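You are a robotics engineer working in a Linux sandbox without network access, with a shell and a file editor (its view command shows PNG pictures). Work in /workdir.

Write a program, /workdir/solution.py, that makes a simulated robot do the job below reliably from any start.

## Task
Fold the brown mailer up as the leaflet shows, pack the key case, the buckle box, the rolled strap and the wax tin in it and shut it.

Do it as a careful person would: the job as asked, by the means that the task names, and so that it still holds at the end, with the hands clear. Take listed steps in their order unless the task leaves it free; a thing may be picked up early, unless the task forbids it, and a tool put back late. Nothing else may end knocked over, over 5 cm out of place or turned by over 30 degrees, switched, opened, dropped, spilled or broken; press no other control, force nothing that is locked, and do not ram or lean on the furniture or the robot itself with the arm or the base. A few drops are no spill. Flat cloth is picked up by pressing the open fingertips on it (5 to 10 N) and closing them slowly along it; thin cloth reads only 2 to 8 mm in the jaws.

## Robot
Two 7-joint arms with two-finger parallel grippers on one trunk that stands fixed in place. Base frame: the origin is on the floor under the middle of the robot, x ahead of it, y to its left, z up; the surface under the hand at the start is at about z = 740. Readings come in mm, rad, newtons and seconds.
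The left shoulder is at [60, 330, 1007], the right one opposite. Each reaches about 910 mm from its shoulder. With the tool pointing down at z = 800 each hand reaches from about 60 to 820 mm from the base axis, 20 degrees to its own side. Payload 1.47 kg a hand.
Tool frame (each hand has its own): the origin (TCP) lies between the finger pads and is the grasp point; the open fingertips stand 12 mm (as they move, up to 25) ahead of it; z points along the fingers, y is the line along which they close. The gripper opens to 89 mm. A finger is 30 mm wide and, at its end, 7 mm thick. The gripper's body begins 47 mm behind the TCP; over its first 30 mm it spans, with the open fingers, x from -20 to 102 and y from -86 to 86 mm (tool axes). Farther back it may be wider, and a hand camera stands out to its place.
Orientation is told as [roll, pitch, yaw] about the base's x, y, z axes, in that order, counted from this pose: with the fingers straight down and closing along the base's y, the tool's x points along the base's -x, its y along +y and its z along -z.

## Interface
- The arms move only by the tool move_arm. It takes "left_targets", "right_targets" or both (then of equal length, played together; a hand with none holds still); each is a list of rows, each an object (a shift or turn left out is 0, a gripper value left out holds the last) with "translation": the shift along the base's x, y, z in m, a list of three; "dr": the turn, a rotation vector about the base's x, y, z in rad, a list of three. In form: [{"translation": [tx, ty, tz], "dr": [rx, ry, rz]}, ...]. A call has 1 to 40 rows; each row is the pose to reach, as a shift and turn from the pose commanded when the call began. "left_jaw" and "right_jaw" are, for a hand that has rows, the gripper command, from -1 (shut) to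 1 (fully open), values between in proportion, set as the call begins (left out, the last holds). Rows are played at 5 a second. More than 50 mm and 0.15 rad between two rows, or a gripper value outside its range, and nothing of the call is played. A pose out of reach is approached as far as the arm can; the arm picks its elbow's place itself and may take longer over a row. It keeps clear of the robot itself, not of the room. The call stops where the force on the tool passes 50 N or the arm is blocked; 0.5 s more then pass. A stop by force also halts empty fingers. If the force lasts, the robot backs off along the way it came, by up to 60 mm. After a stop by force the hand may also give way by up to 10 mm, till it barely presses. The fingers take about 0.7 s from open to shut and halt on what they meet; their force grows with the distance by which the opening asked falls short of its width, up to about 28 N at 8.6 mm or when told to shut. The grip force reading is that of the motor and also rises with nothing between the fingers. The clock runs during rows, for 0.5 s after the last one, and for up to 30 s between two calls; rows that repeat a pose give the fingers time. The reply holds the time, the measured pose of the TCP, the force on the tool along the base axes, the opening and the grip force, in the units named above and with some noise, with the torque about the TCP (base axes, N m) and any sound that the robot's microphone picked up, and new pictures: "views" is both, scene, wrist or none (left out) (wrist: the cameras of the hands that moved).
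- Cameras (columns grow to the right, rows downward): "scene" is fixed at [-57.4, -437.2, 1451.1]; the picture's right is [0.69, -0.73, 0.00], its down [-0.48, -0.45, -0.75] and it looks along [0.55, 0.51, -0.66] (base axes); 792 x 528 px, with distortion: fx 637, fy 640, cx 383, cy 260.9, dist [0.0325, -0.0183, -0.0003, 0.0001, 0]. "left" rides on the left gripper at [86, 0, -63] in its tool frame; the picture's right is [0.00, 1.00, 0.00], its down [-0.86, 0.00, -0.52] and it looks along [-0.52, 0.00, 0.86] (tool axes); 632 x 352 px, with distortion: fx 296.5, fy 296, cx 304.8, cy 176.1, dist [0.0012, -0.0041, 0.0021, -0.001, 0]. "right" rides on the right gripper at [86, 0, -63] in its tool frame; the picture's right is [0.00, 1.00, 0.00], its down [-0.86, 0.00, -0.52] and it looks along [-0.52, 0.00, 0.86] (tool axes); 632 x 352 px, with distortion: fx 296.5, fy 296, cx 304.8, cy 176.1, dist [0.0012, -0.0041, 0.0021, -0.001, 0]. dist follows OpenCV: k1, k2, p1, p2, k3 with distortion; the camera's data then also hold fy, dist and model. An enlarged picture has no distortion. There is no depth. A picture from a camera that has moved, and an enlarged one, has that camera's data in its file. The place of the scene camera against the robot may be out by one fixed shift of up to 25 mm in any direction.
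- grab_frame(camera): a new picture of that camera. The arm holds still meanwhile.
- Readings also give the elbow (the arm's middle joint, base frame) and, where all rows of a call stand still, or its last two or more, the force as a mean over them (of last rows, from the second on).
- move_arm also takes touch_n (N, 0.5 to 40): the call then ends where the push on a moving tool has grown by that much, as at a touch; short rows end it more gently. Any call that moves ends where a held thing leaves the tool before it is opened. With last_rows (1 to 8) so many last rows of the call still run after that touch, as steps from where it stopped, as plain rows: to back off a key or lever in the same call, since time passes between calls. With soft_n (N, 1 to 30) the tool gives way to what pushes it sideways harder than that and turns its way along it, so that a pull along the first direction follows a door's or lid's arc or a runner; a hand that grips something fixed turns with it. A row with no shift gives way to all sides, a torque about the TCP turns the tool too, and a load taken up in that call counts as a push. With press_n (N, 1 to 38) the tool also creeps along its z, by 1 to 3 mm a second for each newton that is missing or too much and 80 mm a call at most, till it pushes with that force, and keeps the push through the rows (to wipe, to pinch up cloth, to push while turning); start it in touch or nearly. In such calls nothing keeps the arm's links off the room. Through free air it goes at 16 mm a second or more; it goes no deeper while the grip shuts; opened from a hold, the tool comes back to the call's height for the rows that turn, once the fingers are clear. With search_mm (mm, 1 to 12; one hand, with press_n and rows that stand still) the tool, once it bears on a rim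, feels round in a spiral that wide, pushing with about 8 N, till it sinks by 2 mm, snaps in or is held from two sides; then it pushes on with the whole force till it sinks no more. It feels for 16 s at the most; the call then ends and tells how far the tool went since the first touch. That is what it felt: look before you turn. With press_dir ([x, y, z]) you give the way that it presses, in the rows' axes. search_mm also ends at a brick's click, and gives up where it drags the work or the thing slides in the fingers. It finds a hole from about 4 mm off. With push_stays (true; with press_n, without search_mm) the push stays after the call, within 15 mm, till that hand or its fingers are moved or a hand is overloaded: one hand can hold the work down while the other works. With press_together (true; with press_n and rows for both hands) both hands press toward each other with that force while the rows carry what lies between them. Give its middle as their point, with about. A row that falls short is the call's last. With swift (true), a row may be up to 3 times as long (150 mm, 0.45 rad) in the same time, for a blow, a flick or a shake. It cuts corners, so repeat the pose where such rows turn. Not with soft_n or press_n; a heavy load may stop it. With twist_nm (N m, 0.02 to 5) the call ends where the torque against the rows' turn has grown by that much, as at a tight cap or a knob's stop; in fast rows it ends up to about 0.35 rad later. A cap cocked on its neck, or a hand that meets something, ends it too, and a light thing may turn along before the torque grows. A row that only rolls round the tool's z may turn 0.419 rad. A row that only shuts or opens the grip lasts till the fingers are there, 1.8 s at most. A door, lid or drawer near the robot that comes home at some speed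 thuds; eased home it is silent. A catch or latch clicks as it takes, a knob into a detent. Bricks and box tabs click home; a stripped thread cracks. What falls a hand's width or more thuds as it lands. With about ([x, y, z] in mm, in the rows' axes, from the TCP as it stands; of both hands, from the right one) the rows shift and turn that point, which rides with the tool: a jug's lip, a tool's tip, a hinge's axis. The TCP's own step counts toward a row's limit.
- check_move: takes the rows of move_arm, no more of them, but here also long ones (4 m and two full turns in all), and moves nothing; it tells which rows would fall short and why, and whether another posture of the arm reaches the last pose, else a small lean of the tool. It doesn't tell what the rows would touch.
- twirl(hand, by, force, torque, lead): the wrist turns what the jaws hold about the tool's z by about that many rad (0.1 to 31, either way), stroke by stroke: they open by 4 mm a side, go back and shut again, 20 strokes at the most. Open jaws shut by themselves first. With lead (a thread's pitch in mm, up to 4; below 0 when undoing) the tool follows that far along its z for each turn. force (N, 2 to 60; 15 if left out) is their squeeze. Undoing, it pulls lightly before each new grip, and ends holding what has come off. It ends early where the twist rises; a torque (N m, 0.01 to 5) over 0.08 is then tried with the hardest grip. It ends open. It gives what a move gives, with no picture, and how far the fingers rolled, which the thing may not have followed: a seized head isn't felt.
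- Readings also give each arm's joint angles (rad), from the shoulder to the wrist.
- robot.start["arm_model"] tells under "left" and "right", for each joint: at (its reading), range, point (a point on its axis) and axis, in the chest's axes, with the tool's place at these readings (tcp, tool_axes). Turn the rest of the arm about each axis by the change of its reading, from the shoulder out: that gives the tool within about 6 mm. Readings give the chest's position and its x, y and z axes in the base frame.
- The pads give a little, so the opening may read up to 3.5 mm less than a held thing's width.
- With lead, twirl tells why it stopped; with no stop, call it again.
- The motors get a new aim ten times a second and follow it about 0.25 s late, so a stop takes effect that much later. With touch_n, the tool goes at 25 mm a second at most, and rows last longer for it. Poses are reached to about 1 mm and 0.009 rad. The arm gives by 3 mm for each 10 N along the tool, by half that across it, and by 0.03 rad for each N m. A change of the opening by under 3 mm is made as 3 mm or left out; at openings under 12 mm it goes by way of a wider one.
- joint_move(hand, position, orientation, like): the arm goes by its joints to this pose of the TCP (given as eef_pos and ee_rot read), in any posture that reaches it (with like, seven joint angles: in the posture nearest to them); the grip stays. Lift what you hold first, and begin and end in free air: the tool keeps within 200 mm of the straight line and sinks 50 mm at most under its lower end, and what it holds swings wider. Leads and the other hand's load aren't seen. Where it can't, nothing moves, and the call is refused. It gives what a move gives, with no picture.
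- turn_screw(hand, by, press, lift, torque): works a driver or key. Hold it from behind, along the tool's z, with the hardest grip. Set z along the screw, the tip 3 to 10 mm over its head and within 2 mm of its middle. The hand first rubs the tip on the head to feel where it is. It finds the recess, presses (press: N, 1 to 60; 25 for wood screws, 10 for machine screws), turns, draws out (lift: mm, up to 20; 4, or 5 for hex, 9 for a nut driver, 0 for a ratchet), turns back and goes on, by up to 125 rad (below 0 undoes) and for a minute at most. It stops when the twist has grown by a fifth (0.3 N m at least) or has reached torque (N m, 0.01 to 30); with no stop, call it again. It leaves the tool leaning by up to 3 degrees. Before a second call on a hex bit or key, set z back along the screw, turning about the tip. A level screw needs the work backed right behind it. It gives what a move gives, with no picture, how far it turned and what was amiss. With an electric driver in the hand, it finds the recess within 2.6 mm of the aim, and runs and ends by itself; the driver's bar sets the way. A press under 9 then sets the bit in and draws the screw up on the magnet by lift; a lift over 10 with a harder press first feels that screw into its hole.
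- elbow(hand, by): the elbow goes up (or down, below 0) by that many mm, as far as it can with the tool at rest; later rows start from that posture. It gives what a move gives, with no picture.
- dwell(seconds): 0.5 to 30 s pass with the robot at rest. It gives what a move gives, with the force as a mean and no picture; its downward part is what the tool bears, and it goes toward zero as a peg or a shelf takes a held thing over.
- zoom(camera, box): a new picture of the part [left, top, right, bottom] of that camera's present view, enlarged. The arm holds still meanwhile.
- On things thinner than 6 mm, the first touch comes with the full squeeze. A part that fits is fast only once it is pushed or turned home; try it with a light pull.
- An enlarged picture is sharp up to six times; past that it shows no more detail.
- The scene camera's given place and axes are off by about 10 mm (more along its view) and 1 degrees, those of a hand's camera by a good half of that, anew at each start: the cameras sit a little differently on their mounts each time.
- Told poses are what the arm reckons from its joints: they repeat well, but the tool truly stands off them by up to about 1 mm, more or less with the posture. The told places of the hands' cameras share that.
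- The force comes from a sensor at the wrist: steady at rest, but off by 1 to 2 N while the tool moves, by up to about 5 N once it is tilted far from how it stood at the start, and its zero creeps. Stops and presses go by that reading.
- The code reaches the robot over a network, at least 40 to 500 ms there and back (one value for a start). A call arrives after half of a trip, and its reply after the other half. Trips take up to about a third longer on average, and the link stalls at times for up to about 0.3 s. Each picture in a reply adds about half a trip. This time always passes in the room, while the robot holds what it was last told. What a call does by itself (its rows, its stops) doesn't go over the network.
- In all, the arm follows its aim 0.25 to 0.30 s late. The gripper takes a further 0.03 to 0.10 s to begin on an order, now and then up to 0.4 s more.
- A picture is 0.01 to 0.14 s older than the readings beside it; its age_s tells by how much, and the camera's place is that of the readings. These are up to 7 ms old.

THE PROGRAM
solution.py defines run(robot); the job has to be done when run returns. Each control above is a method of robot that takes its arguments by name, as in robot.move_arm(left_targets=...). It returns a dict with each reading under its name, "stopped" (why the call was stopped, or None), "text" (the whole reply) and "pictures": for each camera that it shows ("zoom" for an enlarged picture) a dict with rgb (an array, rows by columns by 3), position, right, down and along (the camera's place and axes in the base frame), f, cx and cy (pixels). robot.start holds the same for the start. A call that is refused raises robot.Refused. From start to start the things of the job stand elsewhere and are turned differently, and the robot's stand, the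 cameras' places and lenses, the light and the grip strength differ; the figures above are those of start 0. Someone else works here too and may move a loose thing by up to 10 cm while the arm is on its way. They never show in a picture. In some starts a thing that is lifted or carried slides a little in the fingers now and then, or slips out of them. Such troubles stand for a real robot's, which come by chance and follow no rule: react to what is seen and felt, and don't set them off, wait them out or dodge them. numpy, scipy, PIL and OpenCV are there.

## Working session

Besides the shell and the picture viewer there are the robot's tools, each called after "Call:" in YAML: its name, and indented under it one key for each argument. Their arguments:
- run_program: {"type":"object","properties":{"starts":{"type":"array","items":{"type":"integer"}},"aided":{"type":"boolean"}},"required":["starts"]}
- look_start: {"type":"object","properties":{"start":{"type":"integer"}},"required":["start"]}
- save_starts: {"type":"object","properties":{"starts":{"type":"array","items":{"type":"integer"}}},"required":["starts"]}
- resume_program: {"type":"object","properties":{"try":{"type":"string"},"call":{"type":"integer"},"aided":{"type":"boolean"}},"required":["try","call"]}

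Start 0 reads:
t: 0.0
left_eef_pos: [373.7, 117.6, 1072.7]
left_ee_rot: [0.0, 0.0, 0.002]
left_force: [0.0, 0.0, 0.0]
left_moment: [0.0, 0.0, 0.0]
left_gripper_width: 88.8
left_finger_force: 0.2
left_joint angles: [1.061, -0.37, -0.38, 2.077, -0.136, 1.412, -2.416]
left_elbow: [46.9, 392.2, 1298.1]
right_eef_pos: [372.7, -274.6, 1080.8]
right_ee_rot: [0.002, 0.002, 0.0]
right_force: [0.0, 0.0, 0.0]
right_moment: [0.0, 0.0, 0.0]
right_gripper_width: 88.8
right_finger_force: 0.2
right_joint angles: [1.262, -0.813, -0.695, 2.182, -0.482, 1.635, -2.431]
right_elbow: [35.9, -516.9, 1237.9]
chest position: [-0.1, -0.2, 1007.0]
chest axes: [[1.0, 0.0004, 0.0], [-0.0004, 1.0, 0.0], [0.0, 0.0, 1.0]]
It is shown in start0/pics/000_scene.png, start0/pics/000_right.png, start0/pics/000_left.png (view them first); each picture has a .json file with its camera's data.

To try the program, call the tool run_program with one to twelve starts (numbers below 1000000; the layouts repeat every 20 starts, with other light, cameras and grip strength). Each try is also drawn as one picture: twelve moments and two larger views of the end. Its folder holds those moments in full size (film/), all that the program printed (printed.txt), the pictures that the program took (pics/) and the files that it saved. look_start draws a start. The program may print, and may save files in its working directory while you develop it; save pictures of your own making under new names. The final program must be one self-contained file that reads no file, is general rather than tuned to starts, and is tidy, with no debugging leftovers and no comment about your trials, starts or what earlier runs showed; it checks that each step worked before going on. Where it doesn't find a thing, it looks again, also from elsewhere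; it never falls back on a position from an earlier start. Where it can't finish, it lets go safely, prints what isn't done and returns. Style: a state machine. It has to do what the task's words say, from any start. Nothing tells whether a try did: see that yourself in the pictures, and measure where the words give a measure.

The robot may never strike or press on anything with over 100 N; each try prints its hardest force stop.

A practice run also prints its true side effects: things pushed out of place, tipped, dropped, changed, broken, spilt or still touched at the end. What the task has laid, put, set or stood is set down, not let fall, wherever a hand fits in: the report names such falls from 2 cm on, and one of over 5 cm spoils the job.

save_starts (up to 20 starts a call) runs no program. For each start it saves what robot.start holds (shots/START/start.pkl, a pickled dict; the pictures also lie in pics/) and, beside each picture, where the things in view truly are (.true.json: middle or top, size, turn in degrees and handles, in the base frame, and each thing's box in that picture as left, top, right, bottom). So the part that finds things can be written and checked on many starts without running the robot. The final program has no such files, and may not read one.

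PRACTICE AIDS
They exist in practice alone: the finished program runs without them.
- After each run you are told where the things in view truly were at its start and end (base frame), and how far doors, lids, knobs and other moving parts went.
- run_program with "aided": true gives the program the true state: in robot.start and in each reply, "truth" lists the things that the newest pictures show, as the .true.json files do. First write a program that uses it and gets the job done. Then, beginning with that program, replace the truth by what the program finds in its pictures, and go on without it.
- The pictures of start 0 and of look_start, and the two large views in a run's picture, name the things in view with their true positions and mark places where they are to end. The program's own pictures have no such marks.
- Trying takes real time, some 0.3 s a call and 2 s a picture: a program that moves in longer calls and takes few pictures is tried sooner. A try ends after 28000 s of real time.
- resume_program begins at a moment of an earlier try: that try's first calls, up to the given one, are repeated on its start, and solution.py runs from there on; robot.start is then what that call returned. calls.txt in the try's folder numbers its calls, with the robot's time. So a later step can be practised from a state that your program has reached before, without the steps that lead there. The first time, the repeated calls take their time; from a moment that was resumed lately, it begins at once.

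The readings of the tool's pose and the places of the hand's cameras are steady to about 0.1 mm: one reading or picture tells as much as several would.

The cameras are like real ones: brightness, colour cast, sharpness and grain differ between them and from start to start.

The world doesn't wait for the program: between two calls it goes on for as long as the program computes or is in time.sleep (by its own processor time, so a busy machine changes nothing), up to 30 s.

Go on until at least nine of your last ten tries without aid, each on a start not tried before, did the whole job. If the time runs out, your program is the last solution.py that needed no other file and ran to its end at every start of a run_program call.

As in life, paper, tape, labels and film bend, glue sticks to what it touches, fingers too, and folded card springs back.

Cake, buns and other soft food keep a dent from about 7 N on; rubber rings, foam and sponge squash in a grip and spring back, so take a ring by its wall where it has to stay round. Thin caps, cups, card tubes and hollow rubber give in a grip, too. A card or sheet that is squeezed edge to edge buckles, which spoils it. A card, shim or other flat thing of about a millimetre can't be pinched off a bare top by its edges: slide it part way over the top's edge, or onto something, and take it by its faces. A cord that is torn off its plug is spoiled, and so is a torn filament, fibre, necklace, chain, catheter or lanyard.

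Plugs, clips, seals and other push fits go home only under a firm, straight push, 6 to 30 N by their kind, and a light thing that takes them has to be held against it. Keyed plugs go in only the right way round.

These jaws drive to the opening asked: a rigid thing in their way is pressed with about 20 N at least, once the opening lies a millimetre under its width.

```bash
cd /workdir; ls -laR . | head -50; cat start0/pics/*.json; nproc; free -g; python3 -V
```

```text
.:
total 16
drwxr-xr-x  4 agent agent 4096 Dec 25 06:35 .
drwxr-xr-x 22 root  root  4096 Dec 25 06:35 ..
drwxr-xr-x  2 agent agent 4096 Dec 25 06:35 pics
drwxr-xr-x  3 agent agent 4096 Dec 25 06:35 start0

./pics:
total 8
drwxr-xr-x 2 agent agent 4096 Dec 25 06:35 .
drwxr-xr-x 4 agent agent 4096 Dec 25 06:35 ..

./start0:
total 12
drwxr-xr-x 3 agent agent 4096 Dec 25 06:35 .
drwxr-xr-x 4 agent agent 4096 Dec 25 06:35 ..
drwxr-xr-x 2 agent agent 4096 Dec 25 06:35 pics

./start0/pics:
total 1152
drwxr-xr-x 2 agent agent   4096 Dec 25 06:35 .
drwxr-xr-x 3 agent agent   4096 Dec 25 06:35 ..
-rw-r--r-- 1 agent agent    273 Jan  1  1970 000_left.json
-rw-r--r-- 1 agent agent 323944 Jan  1  1970 000_left.png
-rw-r--r-- 1 agent agent    272 Jan  1  1970 000_right.json
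-rw-r--r-- 1 agent agent 298079 Jan  1  1970 000_right.png
-rw-r--r-- 1 agent agent    273 Jan  1  1970 000_scene.json
-rw-r--r-- 1 agent agent 528955 Jan  1  1970 000_scene.png
{"position": [287.7, 117.2, 1135.6], "right": [-0.0017, 1.0, -0.0016], "down": [0.8552, 0.0022, 0.5182], "along": [0.5182, -0.0006, -0.8552], "f": 296.5, "cx": 304.8, "cy": 176.1, "fy": 296.0, "dist": [0.0012, -0.0041, 0.0021, -0.001, 0], "model": "radial", "age_s": 0.109}{"position": [286.7, -274.6, 1144.7], "right": [0.0007, 1.0, 0.0014], "down": [0.8569, -0.0014, 0.5157], "along": [0.5157, 0.0008, -0.8569], "f": 296.5, "cx": 304.8, "cy": 176.1, "fy": 296.0, "dist": [0.0012, -0.0041, 0.0021, -0.001, 0], "model": "radial", "age_s": 0.111}{"position": [-57.4, -437.2, 1451.1], "right": [0.685, -0.7285, 0.0], "down": [-0.4828, -0.454, -0.7488], "along": [0.5455, 0.513, -0.6628], "f": 637.0, "cx": 383.0, "cy": 260.9, "fy": 640.0, "dist": [0.0325, -0.0183, -0.0003, 0.0001, 0], "model": "radial", "age_s": 0.128}2
               total        used        free      shared  buff/cache   available
Mem:               3           0           3           0           0           3
Swap:              0           0           0
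Python 3.13.15
```

View /workdir/start0/pics/000_scene.png

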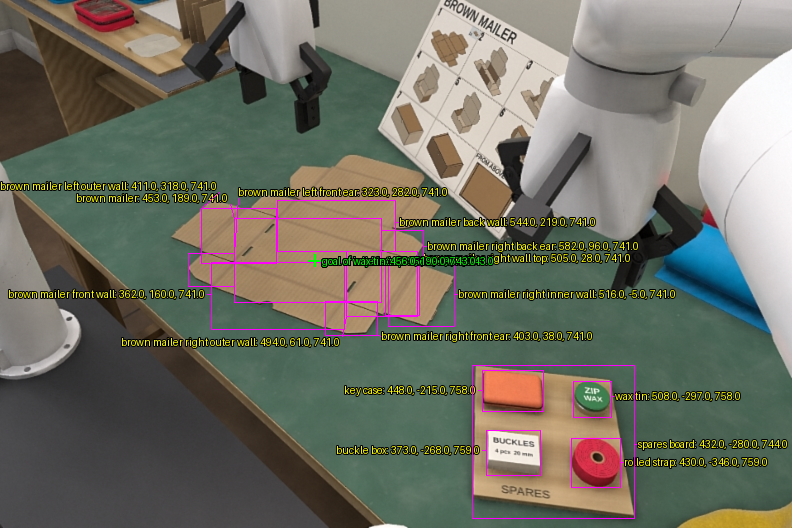

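View /workdir/start0/pics/000_right.png

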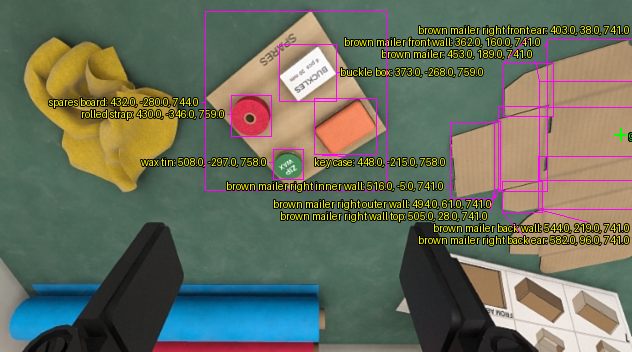

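View /workdir/start0/pics/000_left.png

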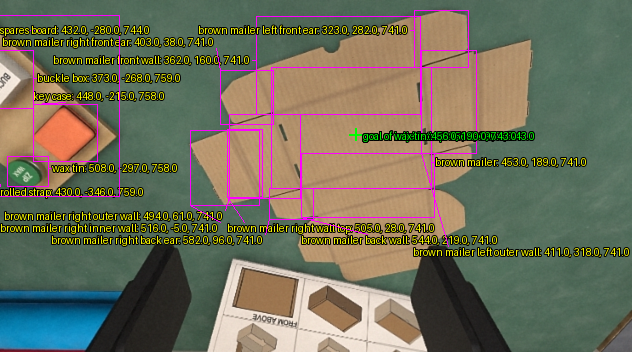

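Call:
save_starts:
  starts: [0,1,2,3,4,5,6,7,8,9,10,11,12,13,14,15,16,17,18,19]

```text
shots/0: start.pkl, pics/000_scene.true.json, pics/000_right.true.json, pics/000_left.true.json
shots/1: start.pkl, pics/000_scene.true.json, pics/000_right.true.json, pics/000_left.true.json
shots/2: start.pkl, pics/000_scene.true.json, pics/000_right.true.json, pics/000_left.true.json
shots/3: start.pkl, pics/000_scene.true.json, pics/000_right.true.json, pics/000_left.true.json
shots/4: start.pkl, pics/000_scene.true.json, pics/000_right.true.json, pics/000_left.true.json
shots/5: start.pkl, pics/000_scene.true.json, pics/000_right.true.json, pics/000_left.true.json
shots/6: start.pkl, pics/000_scene.true.json, pics/000_right.true.json, pics/000_left.true.json
shots/7: start.pkl, pics/000_scene.true.json, pics/000_right.true.json, pics/000_left.true.json
shots/8: start.pkl, pics/000_scene.true.json, pics/000_right.true.json, pics/000_left.true.json
shots/9: start.pkl, pics/000_scene.true.json, pics/000_right.true.json, pics/000_left.true.json
shots/10: start.pkl, pics/000_scene.true.json, pics/000_right.true.json, pics/000_left.true.json
shots/11: start.pkl, pics/000_scene.true.json, pics/000_right.true.json, pics/000_left.true.json
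shots/12: start.pkl, pics/000_scene.true.json, pics/000_right.true.json, pics/000_left.true.json
shots/13: start.pkl, pics/000_scene.true.json, pics/000_right.true.json, pics/000_left.true.json
shots/14: start.pkl, pics/000_scene.true.json, pics/000_right.true.json, pics/000_left.true.json
shots/15: start.pkl, pics/000_scene.true.json, pics/000_right.true.json, pics/000_left.true.json
shots/16: start.pkl, pics/000_scene.true.json, pics/000_right.true.json, pics/000_left.true.json
shots/17: start.pkl, pics/000_scene.true.json, pics/000_right.true.json, pics/000_left.true.json
shots/18: start.pkl, pics/000_scene.true.json, pics/000_right.true.json, pics/000_left.true.json
shots/19: start.pkl, pics/000_scene.true.json, pics/000_right.true.json, pics/000_left.true.json
```

```bash
cd /workdir; ls -R shots | head -40; cat shots/0/pics/*scene.true.json; python3 -c "
import pickle
d=pickle.load(open('shots/0/start.pkl','rb'))
for k,v in d.items():
    if k!='pictures': print(k,':',v)
for c,p in d['pictures'].items():
    print(c,{k:(v if k!='rgb' else v.shape) for k,v in p.items()})
"; pip list 2>/dev/null
```

```text
shots:
0
1
10
11
12
13
14
15
16
17
18
19
2
3
4
5
6
7
8
9

shots/0:
pics
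start.pkl

shots/0/pics:
000_left.json
000_left.png
000_left.true.json
000_right.json
000_right.png
000_right.true.json
000_scene.json
000_scene.png
000_scene.true.json

shots/1:
pics
start.pkl
{"time_s": 0.0, "things": [{"name": "brown mailer", "centre": [453.0, 189.0, 741.0], "size": [206.0, 128.0, 3.0], "yaw": -72.0, "tilt": 0, "foot_top_z": [740.0, 743.0], "box": [234, 218, 381, 302]}, {"name": "key case", "centre": [448.0, -215.0, 758.0], "size": [75.0, 50.0, 19.0], "yaw": -54.0, "tilt": 0, "foot_top_z": [749.0, 768.0], "box": [482, 370, 543, 411]}, {"name": "brown mailer inside", "top": [456.0, 190.0, 743.0], "size": [162.0, 101.0], "yaw": -72.0}, {"name": "buckle box", "centre": [373.0, -268.0, 759.0], "size": [60.0, 40.0, 20.0], "yaw": -54.0, "tilt": 0, "foot_top_z": [749.0, 769.0], "box": [486, 430, 540, 475]}, {"name": "rolled strap", "centre": [430.0, -346.0, 759.0], "size": [52.0, 52.0, 20.0], "yaw": -54.0, "tilt": 0, "foot_top_z": [749.0, 769.0], "box": [571, 438, 620, 487]}, {"name": "wax tin", "centre": [508.0, -297.0, 758.0], "size": [44.0, 44.0, 18.0], "yaw": -54.0, "tilt": 0, "foot_top_z": [749.0, 767.0], "box": [573, 381, 611, 417]}, {"name": "brown mailer front wall", "centre": [362.0, 160.0, 741.0], "moves": "turns", "axis": [-0.31, 0.95, 0.0], "pivot": [392.0, 169.0, 741.0], "now": 0.0, "shut_open": [90.0, 0.0], "box": [211, 262, 344, 329]}, {"name": "brown mailer right front ear", "centre": [403.0, 38.0, 741.0], "handles": [[414.0, 17.0, 741.0]], "moves": "turns", "axis": [-0.95, -0.31, 0.0], "pivot": [392.0, 64.0, 741.0], "now": -0.0, "shut_open": [90.0, 0.0], "box": [325, 301, 377, 335]}, {"name": "spares board", "centre": [432.0, -280.0, 744.0], "size": [180.0, 190.0, 9.0], "yaw": -54.0, "tilt": 0, "foot_top_z": [740.0, 749.0], "box": [472, 365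, 634, 518]}, {"name": "brown mailer right outer wall", "centre": [494.0, 61.0, 741.0], "moves": "turns", "axis": [-0.95, -0.31, 0.0], "pivot": [484.0, 91.0, 741.0], "now": 0.0, "shut_open": [90.0, 0.0], "box": [346, 251, 417, 316]}, {"name": "brown mailer right wall top", "centre": [505.0, 28.0, 741.0], "moves": "turns", "axis": [-0.95, -0.31, 0.0], "pivot": [504.0, 31.0, 741.0], "now": 0.0, "shut_open": [90.0, 0.0], "box": [385, 263, 419, 315]}, {"name": "brown mailer left front ear", "centre": [323.0, 282.0, 741.0], "handles": [[320.0, 306.0, 741.0]], "moves": "turns", "axis": [0.95, 0.31, 0.0], "pivot": [330.0, 255.0, 741.0], "now": -0.0, "shut_open": [90.0, 0.0], "box": [188, 253, 234, 286]}, {"name": "brown mailer right inner wall", "centre": [516.0, -5.0, 741.0], "handles": [[523.0, -27.0, 741.0]], "moves": "turns", "axis": [-0.95, -0.31, 0.0], "pivot": [506.0, 24.0, 741.0], "now": 0.0, "shut_open": [90.0, 0.0], "box": [388, 264, 454, 326]}, {"name": "brown mailer back wall", "centre": [544.0, 219.0, 741.0], "moves": "turns", "axis": [0.31, -0.95, 0.0], "pivot": [514.0, 209.0, 741.0], "now": -0.0, "shut_open": [90.0, 0.0], "box": [277, 200, 395, 251]}, {"name": "brown mailer left outer wall", "centre": [411.0, 318.0, 741.0], "moves": "turns", "axis": [0.95, 0.31, 0.0], "pivot": [421.0, 287.0, 741.0], "now": 0.0, "shut_open": [90.0, 0.0], "box": [201, 208, 276, 263]}, {"name": "brown mailer right back ear", "centre": [582.0, 96.0, 741.0], "handles": [[585.0, 72.0, 741.0]], "moves": "turns", "axis": [-0.95, -0.31, 0.0], "pivot": [575.0, 124.0, 741.0], "now": 0.0, "shut_open": [90.0, 0.0], "box": [381, 230, 423, 260]}]}stopped : None
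text : t: 0.0
left_eef_pos: [373.7, 117.6, 1072.7]
left_ee_rot: [0.0, 0.0, 0.002]
left_force: [0.0, 0.0, 0.0]
left_moment: [0.0, 0.0, 0.0]
left_gripper_width: 88.8
left_finger_force: 0.2
left_joint angles: [1.061, -0.37, -0.38, 2.077, -0.136, 1.412, -2.416]
left_elbow: [46.9, 392.2, 1298.1]
right_eef_pos: [372.7, -274.6, 1080.8]
right_ee_rot: [0.002, 0.002, 0.0]
right_force: [0.0, 0.0, 0.0]
right_moment: [0.0, 0.0, 0.0]
right_gripper_width: 88.8
right_finger_force: 0.2
right_joint angles: [1.262, -0.813, -0.695, 2.182, -0.482, 1.635, -2.431]
right_elbow: [35.9, -516.9, 1237.9]
chest position: [-0.1, -0.2, 1007.0]
chest axes: [[1.0, 0.0004, 0.0], [-0.0004, 1.0, 0.0], [0.0, 0.0, 1.0]]
t : 0.0
left_eef_pos : [373.7, 117.6, 1072.7]
left_ee_rot : [0.0, 0.0, 0.002]
left_force : [0.0, 0.0, 0.0]
left_moment : [0.0, 0.0, 0.0]
left_gripper_width : 88.8
left_finger_force : 0.2
left_joint angles : [1.061, -0.37, -0.38, 2.077, -0.136, 1.412, -2.416]
left_elbow : [46.9, 392.2, 1298.1]
right_eef_pos : [372.7, -274.6, 1080.8]
right_ee_rot : [0.002, 0.002, 0.0]
right_force : [0.0, 0.0, 0.0]
right_moment : [0.0, 0.0, 0.0]
right_gripper_width : 88.8
right_finger_force : 0.2
right_joint angles : [1.262, -0.813, -0.695, 2.182, -0.482, 1.635, -2.431]
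right_elbow : [35.9, -516.9, 1237.9]
chest position : [-0.1, -0.2, 1007.0]
chest axes : [[1.0, 0.0004, 0.0], [-0.0004, 1.0, 0.0], [0.0, 0.0, 1.0]]
arm_model : {'left': {'at': [1.06099, -0.37036, -0.38135, 2.07694, -0.13683, 1.41145, -2.41588], 'range': [[-3.05433, 3.05433], [-2.02458, 2.05949], [-3.05433, 3.05433], [-0.05236, 3.15905], [-3.05433, 3.05433], [-1.65806, 3.10669], [-3.05433, 3.05433]], 'point': [[60.0, 330.0, 0.0], [60.0, 330.0, 0.0], [8.2, 422.6, 273.1], [47.5, 392.5, 290.8], [316.7, 168.1, 312.5], [316.7, 168.1, 312.5], [373.6, 117.6, 215.5]], 'axis': [[0.0, 0.0, -1.0], [0.8728, 0.4881, 0.0], [0.1767, -0.316, -0.9322], [0.6408, 0.7558, -0.1347], [-0.7391, 0.6548, 0.158], [0.6631, 0.7485, -0.0001], [-0.0005, 0.0006, 1.0]], 'slides': [False, False, False, False, False, False, False], 'tcp': [373.7, 117.5, 65.7], 'tool_axes': [[-1.0, -0.0007, -0.0005], [-0.0007, 1.0, -0.0006], [0.0005, -0.0006, -1.0]]}, 'right': {'at': [1.26205, -0.81385, -0.69516, 2.18131, -0.48189, 1.63485, -2.43194], 'range': [[-3.05433, 3.05433], [-2.02458, 2.05949], [-3.05433, 3.05433], [-0.05236, 3.15905], [-3.05433, 3.05433], [-1.65806, 3.10669], [-3.05433, 3.05433]], 'point': [[60.0, -330.0, 0.0], [60.0, -330.0, 0.0], [-4.7, -532.9, 201.2], [35.7, -516.8, 230.5], [315.5, -324.7, 320.8], [315.5, -324.7, 320.8], [373.0, -275.1, 223.7]], 'axis': [[0.0, 0.0, 1.0], [-0.9527, 0.3039, 0.0], [-0.2209, -0.6925, 0.6867], [-0.5979, 0.6524, 0.4656], [0.758, 0.6491, 0.0638], [-0.6506, 0.7594, 0.0035], [-0.0024, 0.0025, -1.0]], 'slides': [False, False, False, False, False, False, False], 'tcp': [372.7, -274.7, 73.9], 'tool_axes': [[-1.0, 0.0012, 0.0024], [0.0012, 1.0, 0.0025], [-0.0024, 0.0025, -1.0]]}}
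scene {'position': array([ -57.4, -437.2, 1451.1]), 'right': array([ 0.685 , -0.7285,  0.    ]), 'down': array([-0.4828, -0.454 , -0.7488]), 'along': array([ 0.5455,  0.513 , -0.6628]), 'f': 637.0, 'cx': 383.0, 'cy': 260.9, 'fy': 640.0, 'dist': array([ 0.0325, -0.0183, -0.0003,  0.0001,  0.    ]), 'model': 'radial', 'age_s': 0.128, 'rgb': (528, 792, 3)}
right {'position': array([ 286.7, -274.6, 1144.7]), 'right': array([7.0e-04, 1.0e+00, 1.4e-03]), 'down': array([ 0.8569, -0.0014,  0.5157]), 'along': array([ 5.157e-01,  8.000e-04, -8.569e-01]), 'f': 296.5, 'cx': 304.8, 'cy': 176.1, 'fy': 296.0, 'dist': array([ 0.0012, -0.0041,  0.0021, -0.001 ,  0.    ]), 'model': 'radial', 'age_s': 0.111, 'rgb': (352, 632, 3)}
left {'position': array([ 287.7,  117.2, 1135.6]), 'right': array([-0.0017,  1.    , -0.0016]), 'down': array([0.8552, 0.0022, 0.5182]), 'along': array([ 5.182e-01, -6.000e-04, -8.552e-01]), 'f': 296.5, 'cx': 304.8, 'cy': 176.1, 'fy': 296.0, 'dist': array([ 0.0012, -0.0041,  0.0021, -0.001 ,  0.    ]), 'model': 'radial', 'age_s': 0.109, 'rgb': (352, 632, 3)}
```

```bash
cd /workdir; python3 -c "
import json,glob
from PIL import Image
for s in range(20):
    th={}
    for c in ['scene','left','right']:
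        for t in json.load(open(f'shots/{s}/pics/000_{c}.true.json'))['things']: th[t['name']]=t
    print(s)
    for n in ['brown mailer','brown mailer inside','spares board','key case','buckle box','rolled strap','wax tin']:
        t=th.get(n); print('   ',n,t and (t.get('centre',t.get('top')),t['size'],t['yaw']))
    if s<3: print(sorted(th))
for k in range(4):
    W=Image.new('RGB',(792*2,528*3))
    for i in range(5):
        W.paste(Image.open(f'shots/{k*5+i}/pics/000_scene.png'),((i%2)*792,(i//2)*528))
    W.save(f'pics/m{k}.png')
"; python3 -c "import cv2,scipy,numpy;print(cv2.__version__,scipy.__version__,numpy.__version__)"; python3 -c "import mujoco"; python3 -c "import matplotlib"
```

```text
0
    brown mailer ([453.0, 189.0, 741.0], [206.0, 128.0, 3.0], -72.0)
    brown mailer inside ([456.0, 190.0, 743.0], [162.0, 101.0], -72.0)
    spares board ([432.0, -280.0, 744.0], [180.0, 190.0, 9.0], -54.0)
    key case ([448.0, -215.0, 758.0], [75.0, 50.0, 19.0], -54.0)
    buckle box ([373.0, -268.0, 759.0], [60.0, 40.0, 20.0], -54.0)
    rolled strap ([430.0, -346.0, 759.0], [52.0, 52.0, 20.0], -54.0)
    wax tin ([508.0, -297.0, 758.0], [44.0, 44.0, 18.0], -54.0)
['brown mailer', 'brown mailer back wall', 'brown mailer front wall', 'brown mailer inside', 'brown mailer left front ear', 'brown mailer left outer wall', 'brown mailer right back ear', 'brown mailer right front ear', 'brown mailer right inner wall', 'brown mailer right outer wall', 'brown mailer right wall top', 'buckle box', 'key case', 'rolled strap', 'spares board', 'wax tin']
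1
    brown mailer ([551.0, 246.0, 741.0], [206.0, 128.0, 3.0], -128.0)
    brown mailer inside ([554.0, 243.0, 743.0], [162.0, 101.0], -128.0)
    spares board ([597.0, -193.0, 744.0], [180.0, 190.0, 9.0], 160.0)
    key case ([620.0, -257.0, 758.0], [75.0, 50.0, 19.0], 160.0)
    buckle box ([653.0, -171.0, 759.0], [60.0, 40.0, 20.0], 160.0)
    rolled strap ([562.0, -138.0, 759.0], [52.0, 52.0, 20.0], 160.0)
    wax tin ([525.0, -223.0, 758.0], [44.0, 44.0, 18.0], 160.0)
['brown mailer', 'brown mailer back wall', 'brown mailer front wall', 'brown mailer inside', 'brown mailer right back ear', 'brown mailer right front ear', 'brown mailer right inner wall', 'brown mailer right lid wing', 'brown mailer right outer wall', 'brown mailer right wall top', 'buckle box', 'key case', 'lining', 'rolled strap', 'spares board', 'wax tin']
2
    brown mailer ([426.0, 134.0, 741.0], [206.0, 128.0, 3.0], -71.0)
    brown mailer inside ([430.0, 136.0, 743.0], [162.0, 101.0], -71.0)
    spares board ([376.0, -288.0, 744.0], [180.0, 190.0, 9.0], 126.0)
    key case ([360.0, -353.0, 758.0], [75.0, 50.0, 19.0], 126.0)
    buckle box ([435.0, -300.0, 759.0], [60.0, 40.0, 20.0], 126.0)
    rolled strap ([378.0, -222.0, 759.0], [52.0, 52.0, 20.0], 126.0)
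    wax tin ([300.0, -272.0, 758.0], [44.0, 44.0, 18.0], 126.0)
['brown mailer', 'brown mailer back wall', 'brown mailer front wall', 'brown mailer inside', 'brown mailer left front ear', 'brown mailer left outer wall', 'brown mailer right back ear', 'brown mailer right front ear', 'brown mailer right inner wall', 'brown mailer right outer wall', 'brown mailer right wall top', 'buckle box', 'key case', 'rolled strap', 'spares board', 'wax tin']
3
    brown mailer ([439.0, 241.0, 741.0], [206.0, 128.0, 3.0], -76.0)
    brown mailer inside ([442.0, 242.0, 743.0], [162.0, 101.0], -76.0)
    spares board ([496.0, -204.0, 744.0], [180.0, 190.0, 9.0], 140.0)
    key case ([495.0, -271.0, 758.0], [75.0, 50.0, 19.0], 140.0)
    buckle box ([556.0, -203.0, 759.0], [60.0, 40.0, 20.0], 140.0)
    rolled strap ([482.0, -140.0, 759.0], [52.0, 52.0, 20.0], 140.0)
    wax tin ([418.0, -206.0, 758.0], [44.0, 44.0, 18.0], 140.0)
4
    brown mailer ([400.0, 254.0, 741.0], [206.0, 128.0, 3.0], -88.0)
    brown mailer inside ([404.0, 254.0, 743.0], [162.0, 101.0], -88.0)
    spares board ([333.0, -203.0, 744.0], [180.0, 190.0, 9.0], 13.0)
    key case ([279.0, -162.0, 758.0], [75.0, 50.0, 19.0], 13.0)
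    buckle box ([298.0, -252.0, 759.0], [60.0, 40.0, 20.0], 13.0)
    rolled strap ([392.0, -230.0, 759.0], [52.0, 52.0, 20.0], 13.0)
    wax tin ([377.0, -139.0, 758.0], [44.0, 44.0, 18.0], 13.0)
5
    brown mailer ([415.0, 307.0, 741.0], [206.0, 128.0, 3.0], -131.0)
    brown mailer inside ([418.0, 304.0, 743.0], [162.0, 101.0], -131.0)
    spares board ([386.0, -193.0, 744.0], [180.0, 190.0, 9.0], -16.0)
    key case ([359.0, -131.0, 758.0], [75.0, 50.0, 19.0], -16.0)
    buckle box ([331.0, -219.0, 759.0], [60.0, 40.0, 20.0], -16.0)
    rolled strap ([424.0, -246.0, 759.0], [52.0, 52.0, 20.0], -16.0)
    wax tin ([456.0, -159.0, 758.0], [44.0, 44.0, 18.0], -16.0)
6
    brown mailer ([449.0, 151.0, 741.0], [206.0, 128.0, 3.0], -97.0)
    brown mailer inside ([453.0, 150.0, 743.0], [162.0, 101.0], -97.0)
    spares board ([584.0, -241.0, 744.0], [180.0, 190.0, 9.0], -171.0)
    key case ([635.0, -285.0, 758.0], [75.0, 50.0, 19.0], -171.0)
    buckle box ([623.0, -194.0, 759.0], [60.0, 40.0, 20.0], -171.0)
    rolled strap ([527.0, -209.0, 759.0], [52.0, 52.0, 20.0], -171.0)
    wax tin ([535.0, -301.0, 758.0], [44.0, 44.0, 18.0], -171.0)
7
    brown mailer ([381.0, 316.0, 741.0], [206.0, 128.0, 3.0], -76.0)
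    brown mailer inside ([385.0, 317.0, 743.0], [162.0, 101.0], -76.0)
    spares board ([505.0, -162.0, 744.0], [180.0, 190.0, 9.0], -159.0)
    key case ([564.0, -195.0, 758.0], [75.0, 50.0, 19.0], -159.0)
    buckle box ([533.0, -109.0, 759.0], [60.0, 40.0, 20.0], -159.0)
    rolled strap ([442.0, -143.0, 759.0], [52.0, 52.0, 20.0], -159.0)
    wax tin ([470.0, -232.0, 758.0], [44.0, 44.0, 18.0], -159.0)
8
    brown mailer ([403.0, 235.0, 741.0], [206.0, 128.0, 3.0], -115.0)
    brown mailer inside ([407.0, 233.0, 743.0], [162.0, 101.0], -115.0)
    spares board ([410.0, -202.0, 744.0], [180.0, 190.0, 9.0], -87.0)
    key case ([460.0, -157.0, 758.0], [75.0, 50.0, 19.0], -87.0)
    buckle box ([368.0, -159.0, 759.0], [60.0, 40.0, 20.0], -87.0)
    rolled strap ([372.0, -256.0, 759.0], [52.0, 52.0, 20.0], -87.0)
    wax tin ([465.0, -258.0, 758.0], [44.0, 44.0, 18.0], -87.0)
9
    brown mailer ([350.0, 283.0, 741.0], [206.0, 128.0, 3.0], -58.0)
    brown mailer inside ([353.0, 285.0, 743.0], [162.0, 101.0], -58.0)
    spares board ([443.0, -139.0, 744.0], [180.0, 190.0, 9.0], -135.0)
    key case ([510.0, -146.0, 758.0], [75.0, 50.0, 19.0], -135.0)
    buckle box ([447.0, -79.0, 759.0], [60.0, 40.0, 20.0], -135.0)
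    rolled strap ([378.0, -147.0, 759.0], [52.0, 52.0, 20.0], -135.0)
    wax tin ([439.0, -217.0, 758.0], [44.0, 44.0, 18.0], -135.0)
10
    brown mailer ([382.0, 216.0, 741.0], [206.0, 128.0, 3.0], -94.0)
    brown mailer inside ([386.0, 216.0, 743.0], [162.0, 101.0], -94.0)
    spares board ([529.0, -174.0, 744.0], [180.0, 190.0, 9.0], 96.0)
    key case ([482.0, -222.0, 758.0], [75.0, 50.0, 19.0], 96.0)
    buckle box ([574.0, -214.0, 759.0], [60.0, 40.0, 20.0], 96.0)
    rolled strap ([563.0, -118.0, 759.0], [52.0, 52.0, 20.0], 96.0)
    wax tin ([471.0, -122.0, 758.0], [44.0, 44.0, 18.0], 96.0)
11
    brown mailer ([425.0, 232.0, 741.0], [206.0, 128.0, 3.0], -107.0)
    brown mailer inside ([428.0, 231.0, 743.0], [162.0, 101.0], -107.0)
    spares board ([513.0, -195.0, 744.0], [180.0, 190.0, 9.0], 82.0)
    key case ([456.0, -230.0, 758.0], [75.0, 50.0, 19.0], 82.0)
    buckle box ([547.0, -245.0, 759.0], [60.0, 40.0, 20.0], 82.0)
    rolled strap ([560.0, -149.0, 759.0], [52.0, 52.0, 20.0], 82.0)
    wax tin ([470.0, -130.0, 758.0], [44.0, 44.0, 18.0], 82.0)
12
    brown mailer ([392.0, 213.0, 741.0], [206.0, 128.0, 3.0], -108.0)
    brown mailer inside ([395.0, 212.0, 743.0], [162.0, 101.0], -108.0)
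    spares board ([404.0, -181.0, 744.0], [180.0, 190.0, 9.0], -13.0)
    key case ([374.0, -121.0, 758.0], [75.0, 50.0, 19.0], -13.0)
    buckle box ([351.0, -210.0, 759.0], [60.0, 40.0, 20.0], -13.0)
    rolled strap ([446.0, -231.0, 759.0], [52.0, 52.0, 20.0], -13.0)
    wax tin ([472.0, -143.0, 758.0], [44.0, 44.0, 18.0], -13.0)
13
    brown mailer ([380.0, 258.0, 741.0], [206.0, 128.0, 3.0], -98.0)
    brown mailer inside ([384.0, 257.0, 743.0], [162.0, 101.0], -98.0)
    spares board ([495.0, -215.0, 744.0], [180.0, 190.0, 9.0], 7.0)
    key case ([446.0, -169.0, 758.0], [75.0, 50.0, 19.0], 7.0)
    buckle box ([456.0, -260.0, 759.0], [60.0, 40.0, 20.0], 7.0)
    rolled strap ([552.0, -248.0, 759.0], [52.0, 52.0, 20.0], 7.0)
    wax tin ([546.0, -156.0, 758.0], [44.0, 44.0, 18.0], 7.0)
14
    brown mailer ([410.0, 285.0, 741.0], [206.0, 128.0, 3.0], -60.0)
    brown mailer inside ([413.0, 287.0, 743.0], [162.0, 101.0], -60.0)
    spares board ([502.0, -136.0, 744.0], [180.0, 190.0, 9.0], -166.0)
    key case ([557.0, -175.0, 758.0], [75.0, 50.0, 19.0], -166.0)
    buckle box ([536.0, -86.0, 759.0], [60.0, 40.0, 20.0], -166.0)
    rolled strap ([442.0, -110.0, 759.0], [52.0, 52.0, 20.0], -166.0)
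    wax tin ([459.0, -200.0, 758.0], [44.0, 44.0, 18.0], -166.0)
15
    brown mailer ([317.0, 176.0, 741.0], [206.0, 128.0, 3.0], -93.0)
    brown mailer inside ([321.0, 176.0, 743.0], [162.0, 101.0], -93.0)
    spares board None
    key case ([453.0, -264.0, 758.0], [75.0, 50.0, 19.0], -162.0)
    buckle box ([427.0, -176.0, 759.0], [60.0, 40.0, 20.0], -162.0)
    rolled strap ([335.0, -205.0, 759.0], [52.0, 52.0, 20.0], -162.0)
    wax tin ([357.0, -294.0, 758.0], [44.0, 44.0, 18.0], -162.0)
16
    brown mailer ([445.0, 118.0, 741.0], [206.0, 128.0, 3.0], -111.0)
    brown mailer inside ([449.0, 117.0, 743.0], [162.0, 101.0], -111.0)
    spares board None
    key case ([446.0, -235.0, 758.0], [75.0, 50.0, 19.0], -84.0)
    buckle box ([354.0, -242.0, 759.0], [60.0, 40.0, 20.0], -84.0)
    rolled strap ([364.0, -339.0, 759.0], [52.0, 52.0, 20.0], -84.0)
    wax tin ([456.0, -336.0, 758.0], [44.0, 44.0, 18.0], -84.0)
17
    brown mailer ([435.0, 246.0, 741.0], [206.0, 128.0, 3.0], -127.0)
    brown mailer inside ([438.0, 243.0, 743.0], [162.0, 101.0], -127.0)
    spares board ([410.0, -150.0, 744.0], [180.0, 190.0, 9.0], -10.0)
    key case ([377.0, -91.0, 758.0], [75.0, 50.0, 19.0], -10.0)
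    buckle box ([358.0, -181.0, 759.0], [60.0, 40.0, 20.0], -10.0)
    rolled strap ([454.0, -199.0, 759.0], [52.0, 52.0, 20.0], -10.0)
    wax tin ([476.0, -109.0, 758.0], [44.0, 44.0, 18.0], -10.0)
18
    brown mailer ([332.0, 289.0, 741.0], [206.0, 128.0, 3.0], -91.0)
    brown mailer inside ([336.0, 289.0, 743.0], [162.0, 101.0], -91.0)
    spares board ([382.0, -122.0, 744.0], [180.0, 190.0, 9.0], -109.0)
    key case ([445.0, -98.0, 758.0], [75.0, 50.0, 19.0], -109.0)
    buckle box ([358.0, -67.0, 759.0], [60.0, 40.0, 20.0], -109.0)
    rolled strap ([328.0, -159.0, 759.0], [52.0, 52.0, 20.0], -109.0)
    wax tin ([413.0, -194.0, 758.0], [44.0, 44.0, 18.0], -109.0)
19
    brown mailer ([550.0, 254.0, 741.0], [206.0, 128.0, 3.0], -84.0)
    brown mailer inside ([554.0, 254.0, 743.0], [162.0, 101.0], -84.0)
    spares board ([555.0, -223.0, 744.0], [180.0, 190.0, 9.0], -127.0)
    key case ([623.0, -220.0, 758.0], [75.0, 50.0, 19.0], -127.0)
    buckle box ([550.0, -163.0, 759.0], [60.0, 40.0, 20.0], -127.0)
    rolled strap ([492.0, -241.0, 759.0], [52.0, 52.0, 20.0], -127.0)
    wax tin ([562.0, -301.0, 758.0], [44.0, 44.0, 18.0], -127.0)
4.12.0 1.16.1 2.3.5Traceback (most recent call last):
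  File "<string>", line 1, in <module>
    import matplotlib
ModuleNotFoundError: No module named 'matplotlib'
```

View /workdir/pics/m0.png

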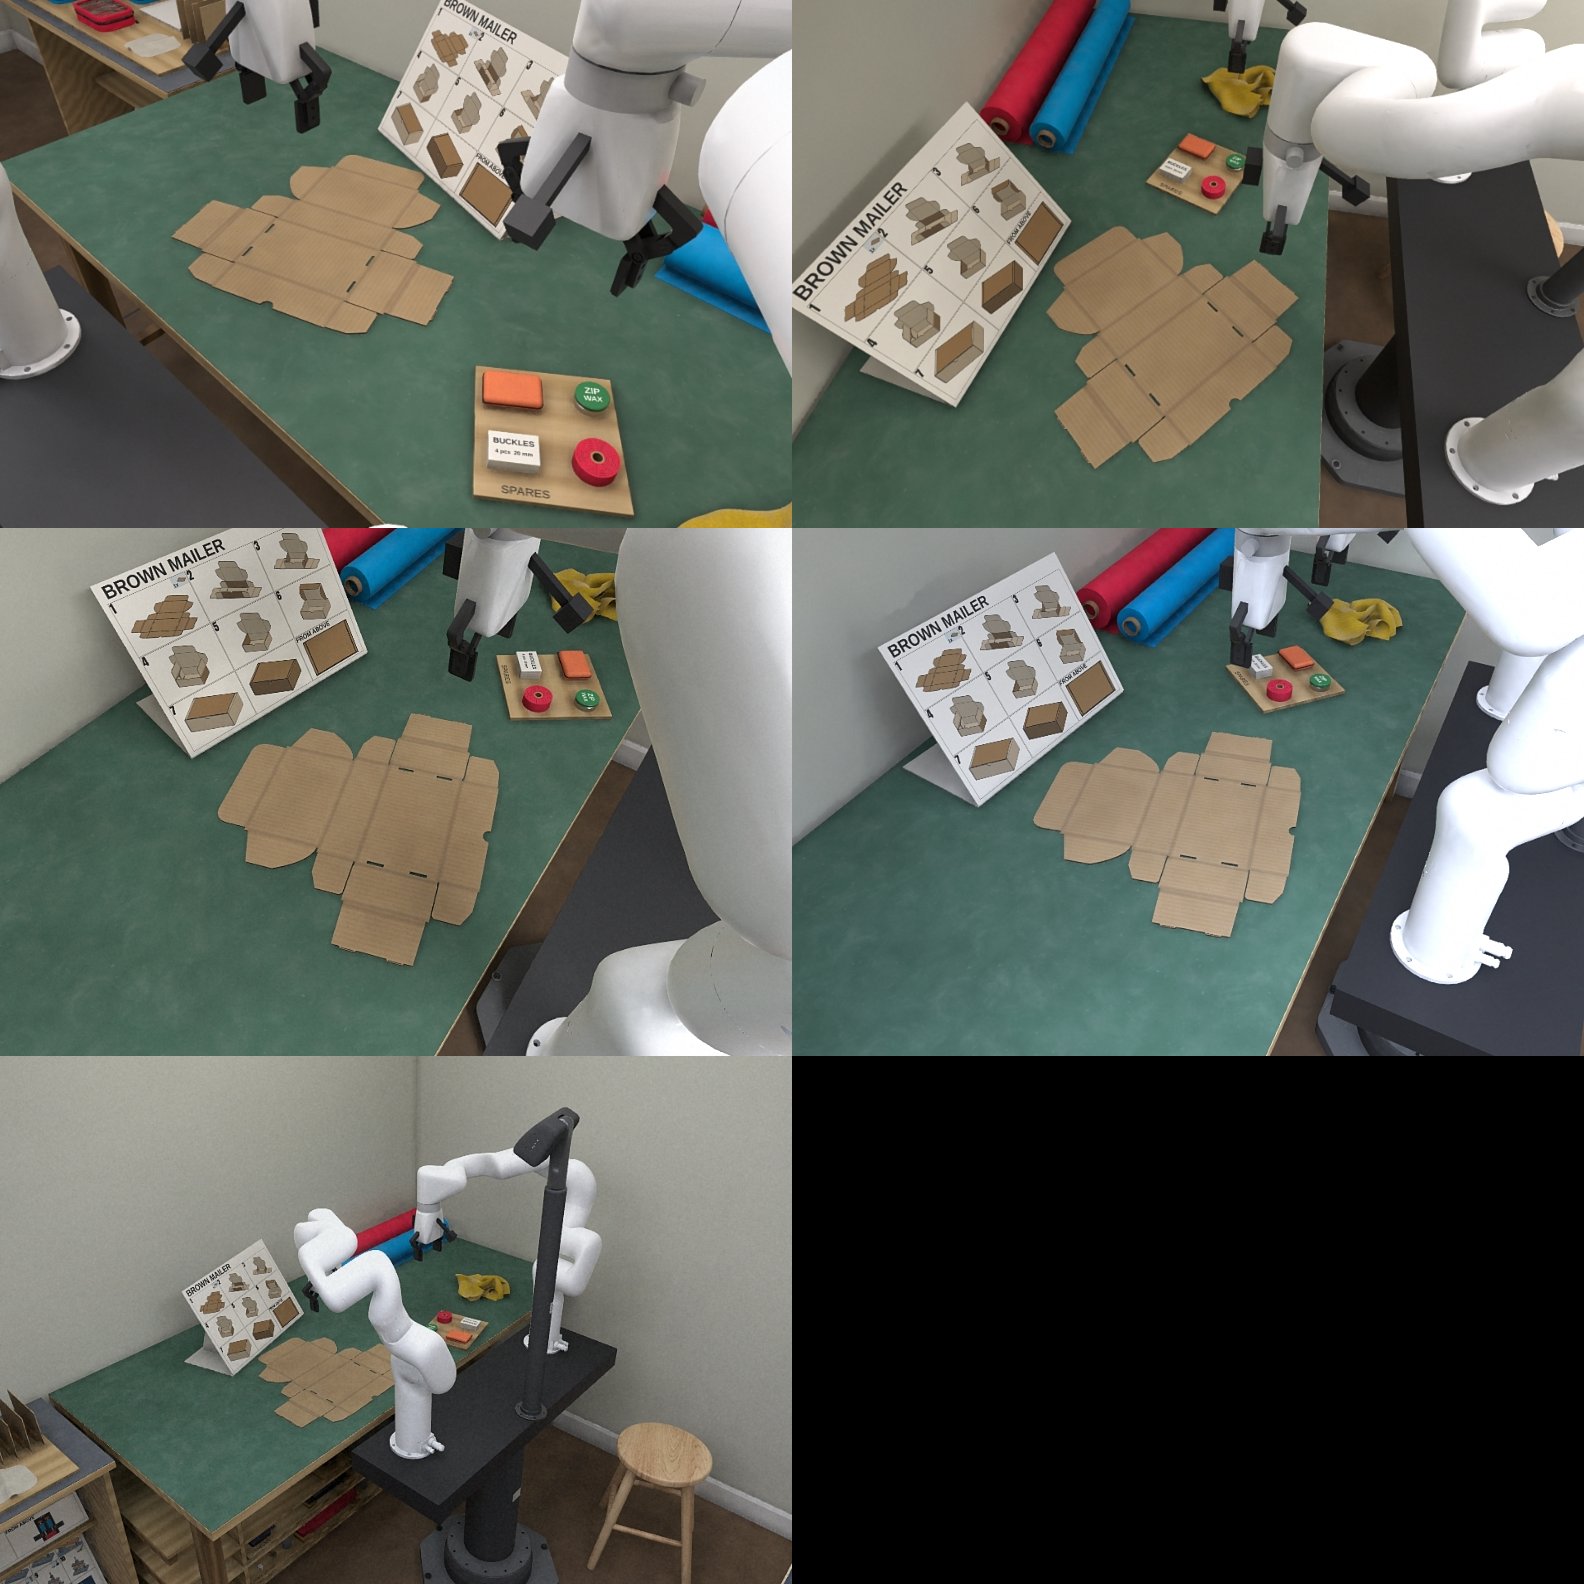

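```bash
cd /workdir; python3 -c "import mujoco; print(mujoco.__version__)"; cat > solution.py <<'E'
import numpy as np
from PIL import Image
def run(robot):
    print([m for m in dir(robot) if not m.startswith('_')])
    def z(cam,box,name):
        r=robot.zoom(camera=cam,box=box)
        p=r['pictures']['zoom']
        print(name,{k:(v if k!='rgb' else v.shape) for k,v in p.items()})
        Image.fromarray(p['rgb']).save(name+'.png')
    z('scene',[80,0,380,235],'leaf_all')
    z('scene',[90,20,260,133],'leaf_a')
    z('scene',[200,0,370,113],'leaf_b')
    z('scene',[130,100,300,213],'leaf_c')
    z('scene',[220,60,390,173],'leaf_d')
    z('scene',[200,170,520,450],'blank')
    r=robot.move_arm(left_targets=[{"translation":[0,0,0]}],views='both')
    print(r['text'])
    for t in r.get('truth',[]): print(t)
E
```

```text
3.10.0
```

Call:
run_program:
  starts: [2]
  aided: true

```text
start 2: the program ran to its end; ended at 6 s after 7 calls; force stops 0; side effects: none; picture: runs/002_start2/film.png
truly, at the start (base frame, mm): brown mailer middle [426.0, 134.0, 741.0], turned -71.0 degrees; key case middle [360.0, -353.0, 758.0], turned 126.0 degrees; brown mailer inside top [430.0, 136.0, 743.0], turned -71.0 degrees; buckle box middle [435.0, -300.0, 759.0], turned 126.0 degrees; rolled strap middle [378.0, -222.0, 759.0], turned 126.0 degrees; wax tin middle [300.0, -272.0, 758.0], turned 126.0 degrees; brown mailer front wall middle [336.0, 103.0, 741.0], turned to 0.0 degrees (shut 90.0, open 0.0); brown mailer right front ear middle [380.0, -18.0, 741.0], turned to -0.0 degrees (shut 90.0, open 0.0); brown mailer right outer wall middle [471.0, 7.0, 741.0], turned to 0.0 degrees (shut 90.0, open 0.0); spares board middle [376.0, -288.0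, 744.0], turned 126.0 degrees; brown mailer right wall top middle [483.0, -26.0, 741.0], turned to 0.0 degrees (shut 90.0, open 0.0); brown mailer back wall middle [516.0, 166.0, 741.0], turned to -0.0 degrees (shut 90.0, open 0.0); brown mailer right inner wall middle [494.0, -58.0, 741.0], turned to 0.0 degrees (shut 90.0, open 0.0); brown mailer right back ear middle [558.0, 44.0, 741.0], turned to 0.0 degrees (shut 90.0, open 0.0); brown mailer left front ear middle [295.0, 224.0, 741.0], turned to -0.0 degrees (shut 90.0, open 0.0); brown mailer left outer wall middle [381.0, 262.0, 741.0], turned to 0.0 degrees (shut 90.0, open 0.0)
truly, at the end (base frame, mm): brown mailer middle [426.0, 134.0, 741.0], turned -71.0 degrees; key case middle [360.0, -353.0, 758.0], turned 126.0 degrees; brown mailer inside top [430.0, 136.0, 743.0], turned -71.0 degrees; buckle box middle [435.0, -300.0, 759.0], turned 126.0 degrees; rolled strap middle [378.0, -222.0, 759.0], turned 126.0 degrees; wax tin middle [300.0, -272.0, 758.0], turned 126.0 degrees; brown mailer front wall middle [336.0, 103.0, 741.0], turned to 0.0 degrees (shut 90.0, open 0.0); brown mailer right front ear middle [380.0, -18.0, 741.0], turned to -0.0 degrees (shut 90.0, open 0.0); brown mailer right outer wall middle [471.0, 7.0, 741.0], turned to 0.0 degrees (shut 90.0, open 0.0); spares board middle [376.0, -288.0, 744.0], turned 126.0 degrees; brown mailer right wall top middle [483.0, -26.0, 741.0], turned to 0.0 degrees (shut 90.0, open 0.0); brown mailer back wall middle [516.0, 166.0, 741.0], turned to -0.0 degrees (shut 90.0, open 0.0); brown mailer right inner wall middle [494.0, -58.0, 741.0], turned to 0.0 degrees (shut 90.0, open 0.0); brown mailer right back ear middle [558.0, 44.0, 741.0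], turned to 0.0 degrees (shut 90.0, open 0.0); brown mailer left front ear middle [295.0, 224.0, 741.0], turned to -0.0 degrees (shut 90.0, open 0.0); brown mailer left outer wall middle [381.0, 262.0, 741.0], turned to 0.0 degrees (shut 90.0, open 0.0)
truly, parts that move: brown mailer front wall turns from 90 (shut) to 0 (open) degrees: 0 at the start, 0 to 0 on the way, 0 at the end; brown mailer right front ear turns from 90 (shut) to 0 (open) degrees: -0 at the start, -0 to -0 on the way, -0 at the end; brown mailer right outer wall turns from 90 (shut) to 0 (open) degrees: 0 at the start, 0 to 0 on the way, 0 at the end; brown mailer right wall top turns from 90 (shut) to 0 (open) degrees: 0 at the start, 0 to 0 on the way, 0 at the end; brown mailer back wall turns from 90 (shut) to 0 (open) degrees: -0 at the start, -0 to -0 on the way, -0 at the end; brown mailer right inner wall turns from 90 (shut) to 0 (open) degrees: 0 at the start, 0 to 0 on the way, 0 at the end; brown mailer right back ear turns from 90 (shut) to 0 (open) degrees: 0 at the start, 0 to 0 on the way, 0 at the end; brown mailer left front ear turns from 90 (shut) to 0 (open) degrees: -0 at the start, -0 to -0 on the way, -0 at the end
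name': 'brown mailer inside', 'top': [430.0, 136.0, 743.0], 'size': [162.0, 101.0], 'yaw': -71.0}
{'name': 'buckle box', 'centre': [435.0, -300.0, 759.0], 'size': [60.0, 40.0, 20.0], 'yaw': 126.0, 'tilt': 0, 'foot_top_z': [749.0, 769.0]}
{'name': 'rolled strap', 'centre': [378.0, -222.0, 759.0], 'size': [52.0, 52.0, 20.0], 'yaw': 126.0, 'tilt': 0, 'foot_top_z': [749.0, 769.0]}
{'name': 'wax tin', 'centre': [300.0, -272.0, 758.0], 'size': [44.0, 44.0, 18.0], 'yaw': 126.0, 'tilt': 0, 'foot_top_z': [749.0, 767.0]}
{'name': 'brown mailer front wall', 'centre': [336.0, 103.0, 741.0], 'moves': 'turns', 'axis': [-0.33, 0.94, 0.0], 'pivot': [366.0, 113.0, 741.0], 'now': 0.0, 'shut_open': [90.0, 0.0]}
{'name': 'brown mailer right front ear', 'centre': [380.0, -18.0, 741.0], 'handles': [[392.0, -39.0, 741.0]], 'moves': 'turns', 'axis': [-0.94, -0.33, 0.0], 'pivot': [369.0, 8.0, 741.0], 'now': -0.0, 'shut_open': [90.0, 0.0]}
{'name': 'brown mailer right outer wall', 'centre': [471.0, 7.0, 741.0], 'moves': 'turns', 'axis': [-0.94, -0.33, 0.0], 'pivot': [461.0, 37.0, 741.0], 'now': 0.0, 'shut_open': [90.0, 0.0]}
{'name': 'spares board', 'centre': [376.0, -288.0, 744.0], 'size': [180.0, 190.0, 9.0], 'yaw': 126.0, 'tilt': 0, 'foot_top_z': [740.0, 749.0]}
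{'name': 'brown mailer right wall top', 'centre': [483.0, -26.0, 741.0], 'moves': 'turns', 'axis': [-0.94, -0.33, 0.0], 'pivot': [482.0, -23.0, 741.0], 'now': 0.0, 'shut_open': [90.0, 0.0]}
{'name': 'brown mailer back wall', 'centre': [516.0, 166.0, 741.0], 'moves': 'turns', 'axis': [0.33, -0.94, 0.0], 'pivot': [487.0, 155.0, 741.0], 'now': -0.0, 'shut_open': [90.0, 0.0]}
{'name': 'brown mailer right inner wall', 'centre': [494.0, -58.0, 741.0], 'handles': [[502.0, -80.0, 741.0]], 'moves': 'turns', 'axis': [-0.94, -0.33, 0.0], 'pivot': [484.0, -29.0, 741.0], 'now': 0.0, 'shut_open': [90.0, 0.0]}
{'name': 'brown mailer right back ear', 'centre': [558.0, 44.0, 741.0], 'handles': [[562.0, 21.0, 741.0]], 'moves': 'turns', 'axis': [-0.94, -0.33, 0.0], 'pivot': [550.0, 72.0, 741.0], 'now': 0.0, 'shut_open': [90.0, 0.0]}
{'name': 'brown mailer left front ear', 'centre': [295.0, 224.0, 741.0], 'handles': [[291.0, 247.0, 741.0]], 'moves': 'turns', 'axis': [0.94, 0.33, 0.0], 'pivot': [302.0, 196.0, 741.0], 'now': -0.0, 'shut_open': [90.0, 0.0]}
{'name': 'brown mailer left outer wall', 'centre': [381.0, 262.0, 741.0], 'moves': 'turns', 'axis': [0.94, 0.33, 0.0], 'pivot': [392.0, 232.0, 741.0], 'now': 0.0, 'shut_open': [90.0, 0.0]}
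```

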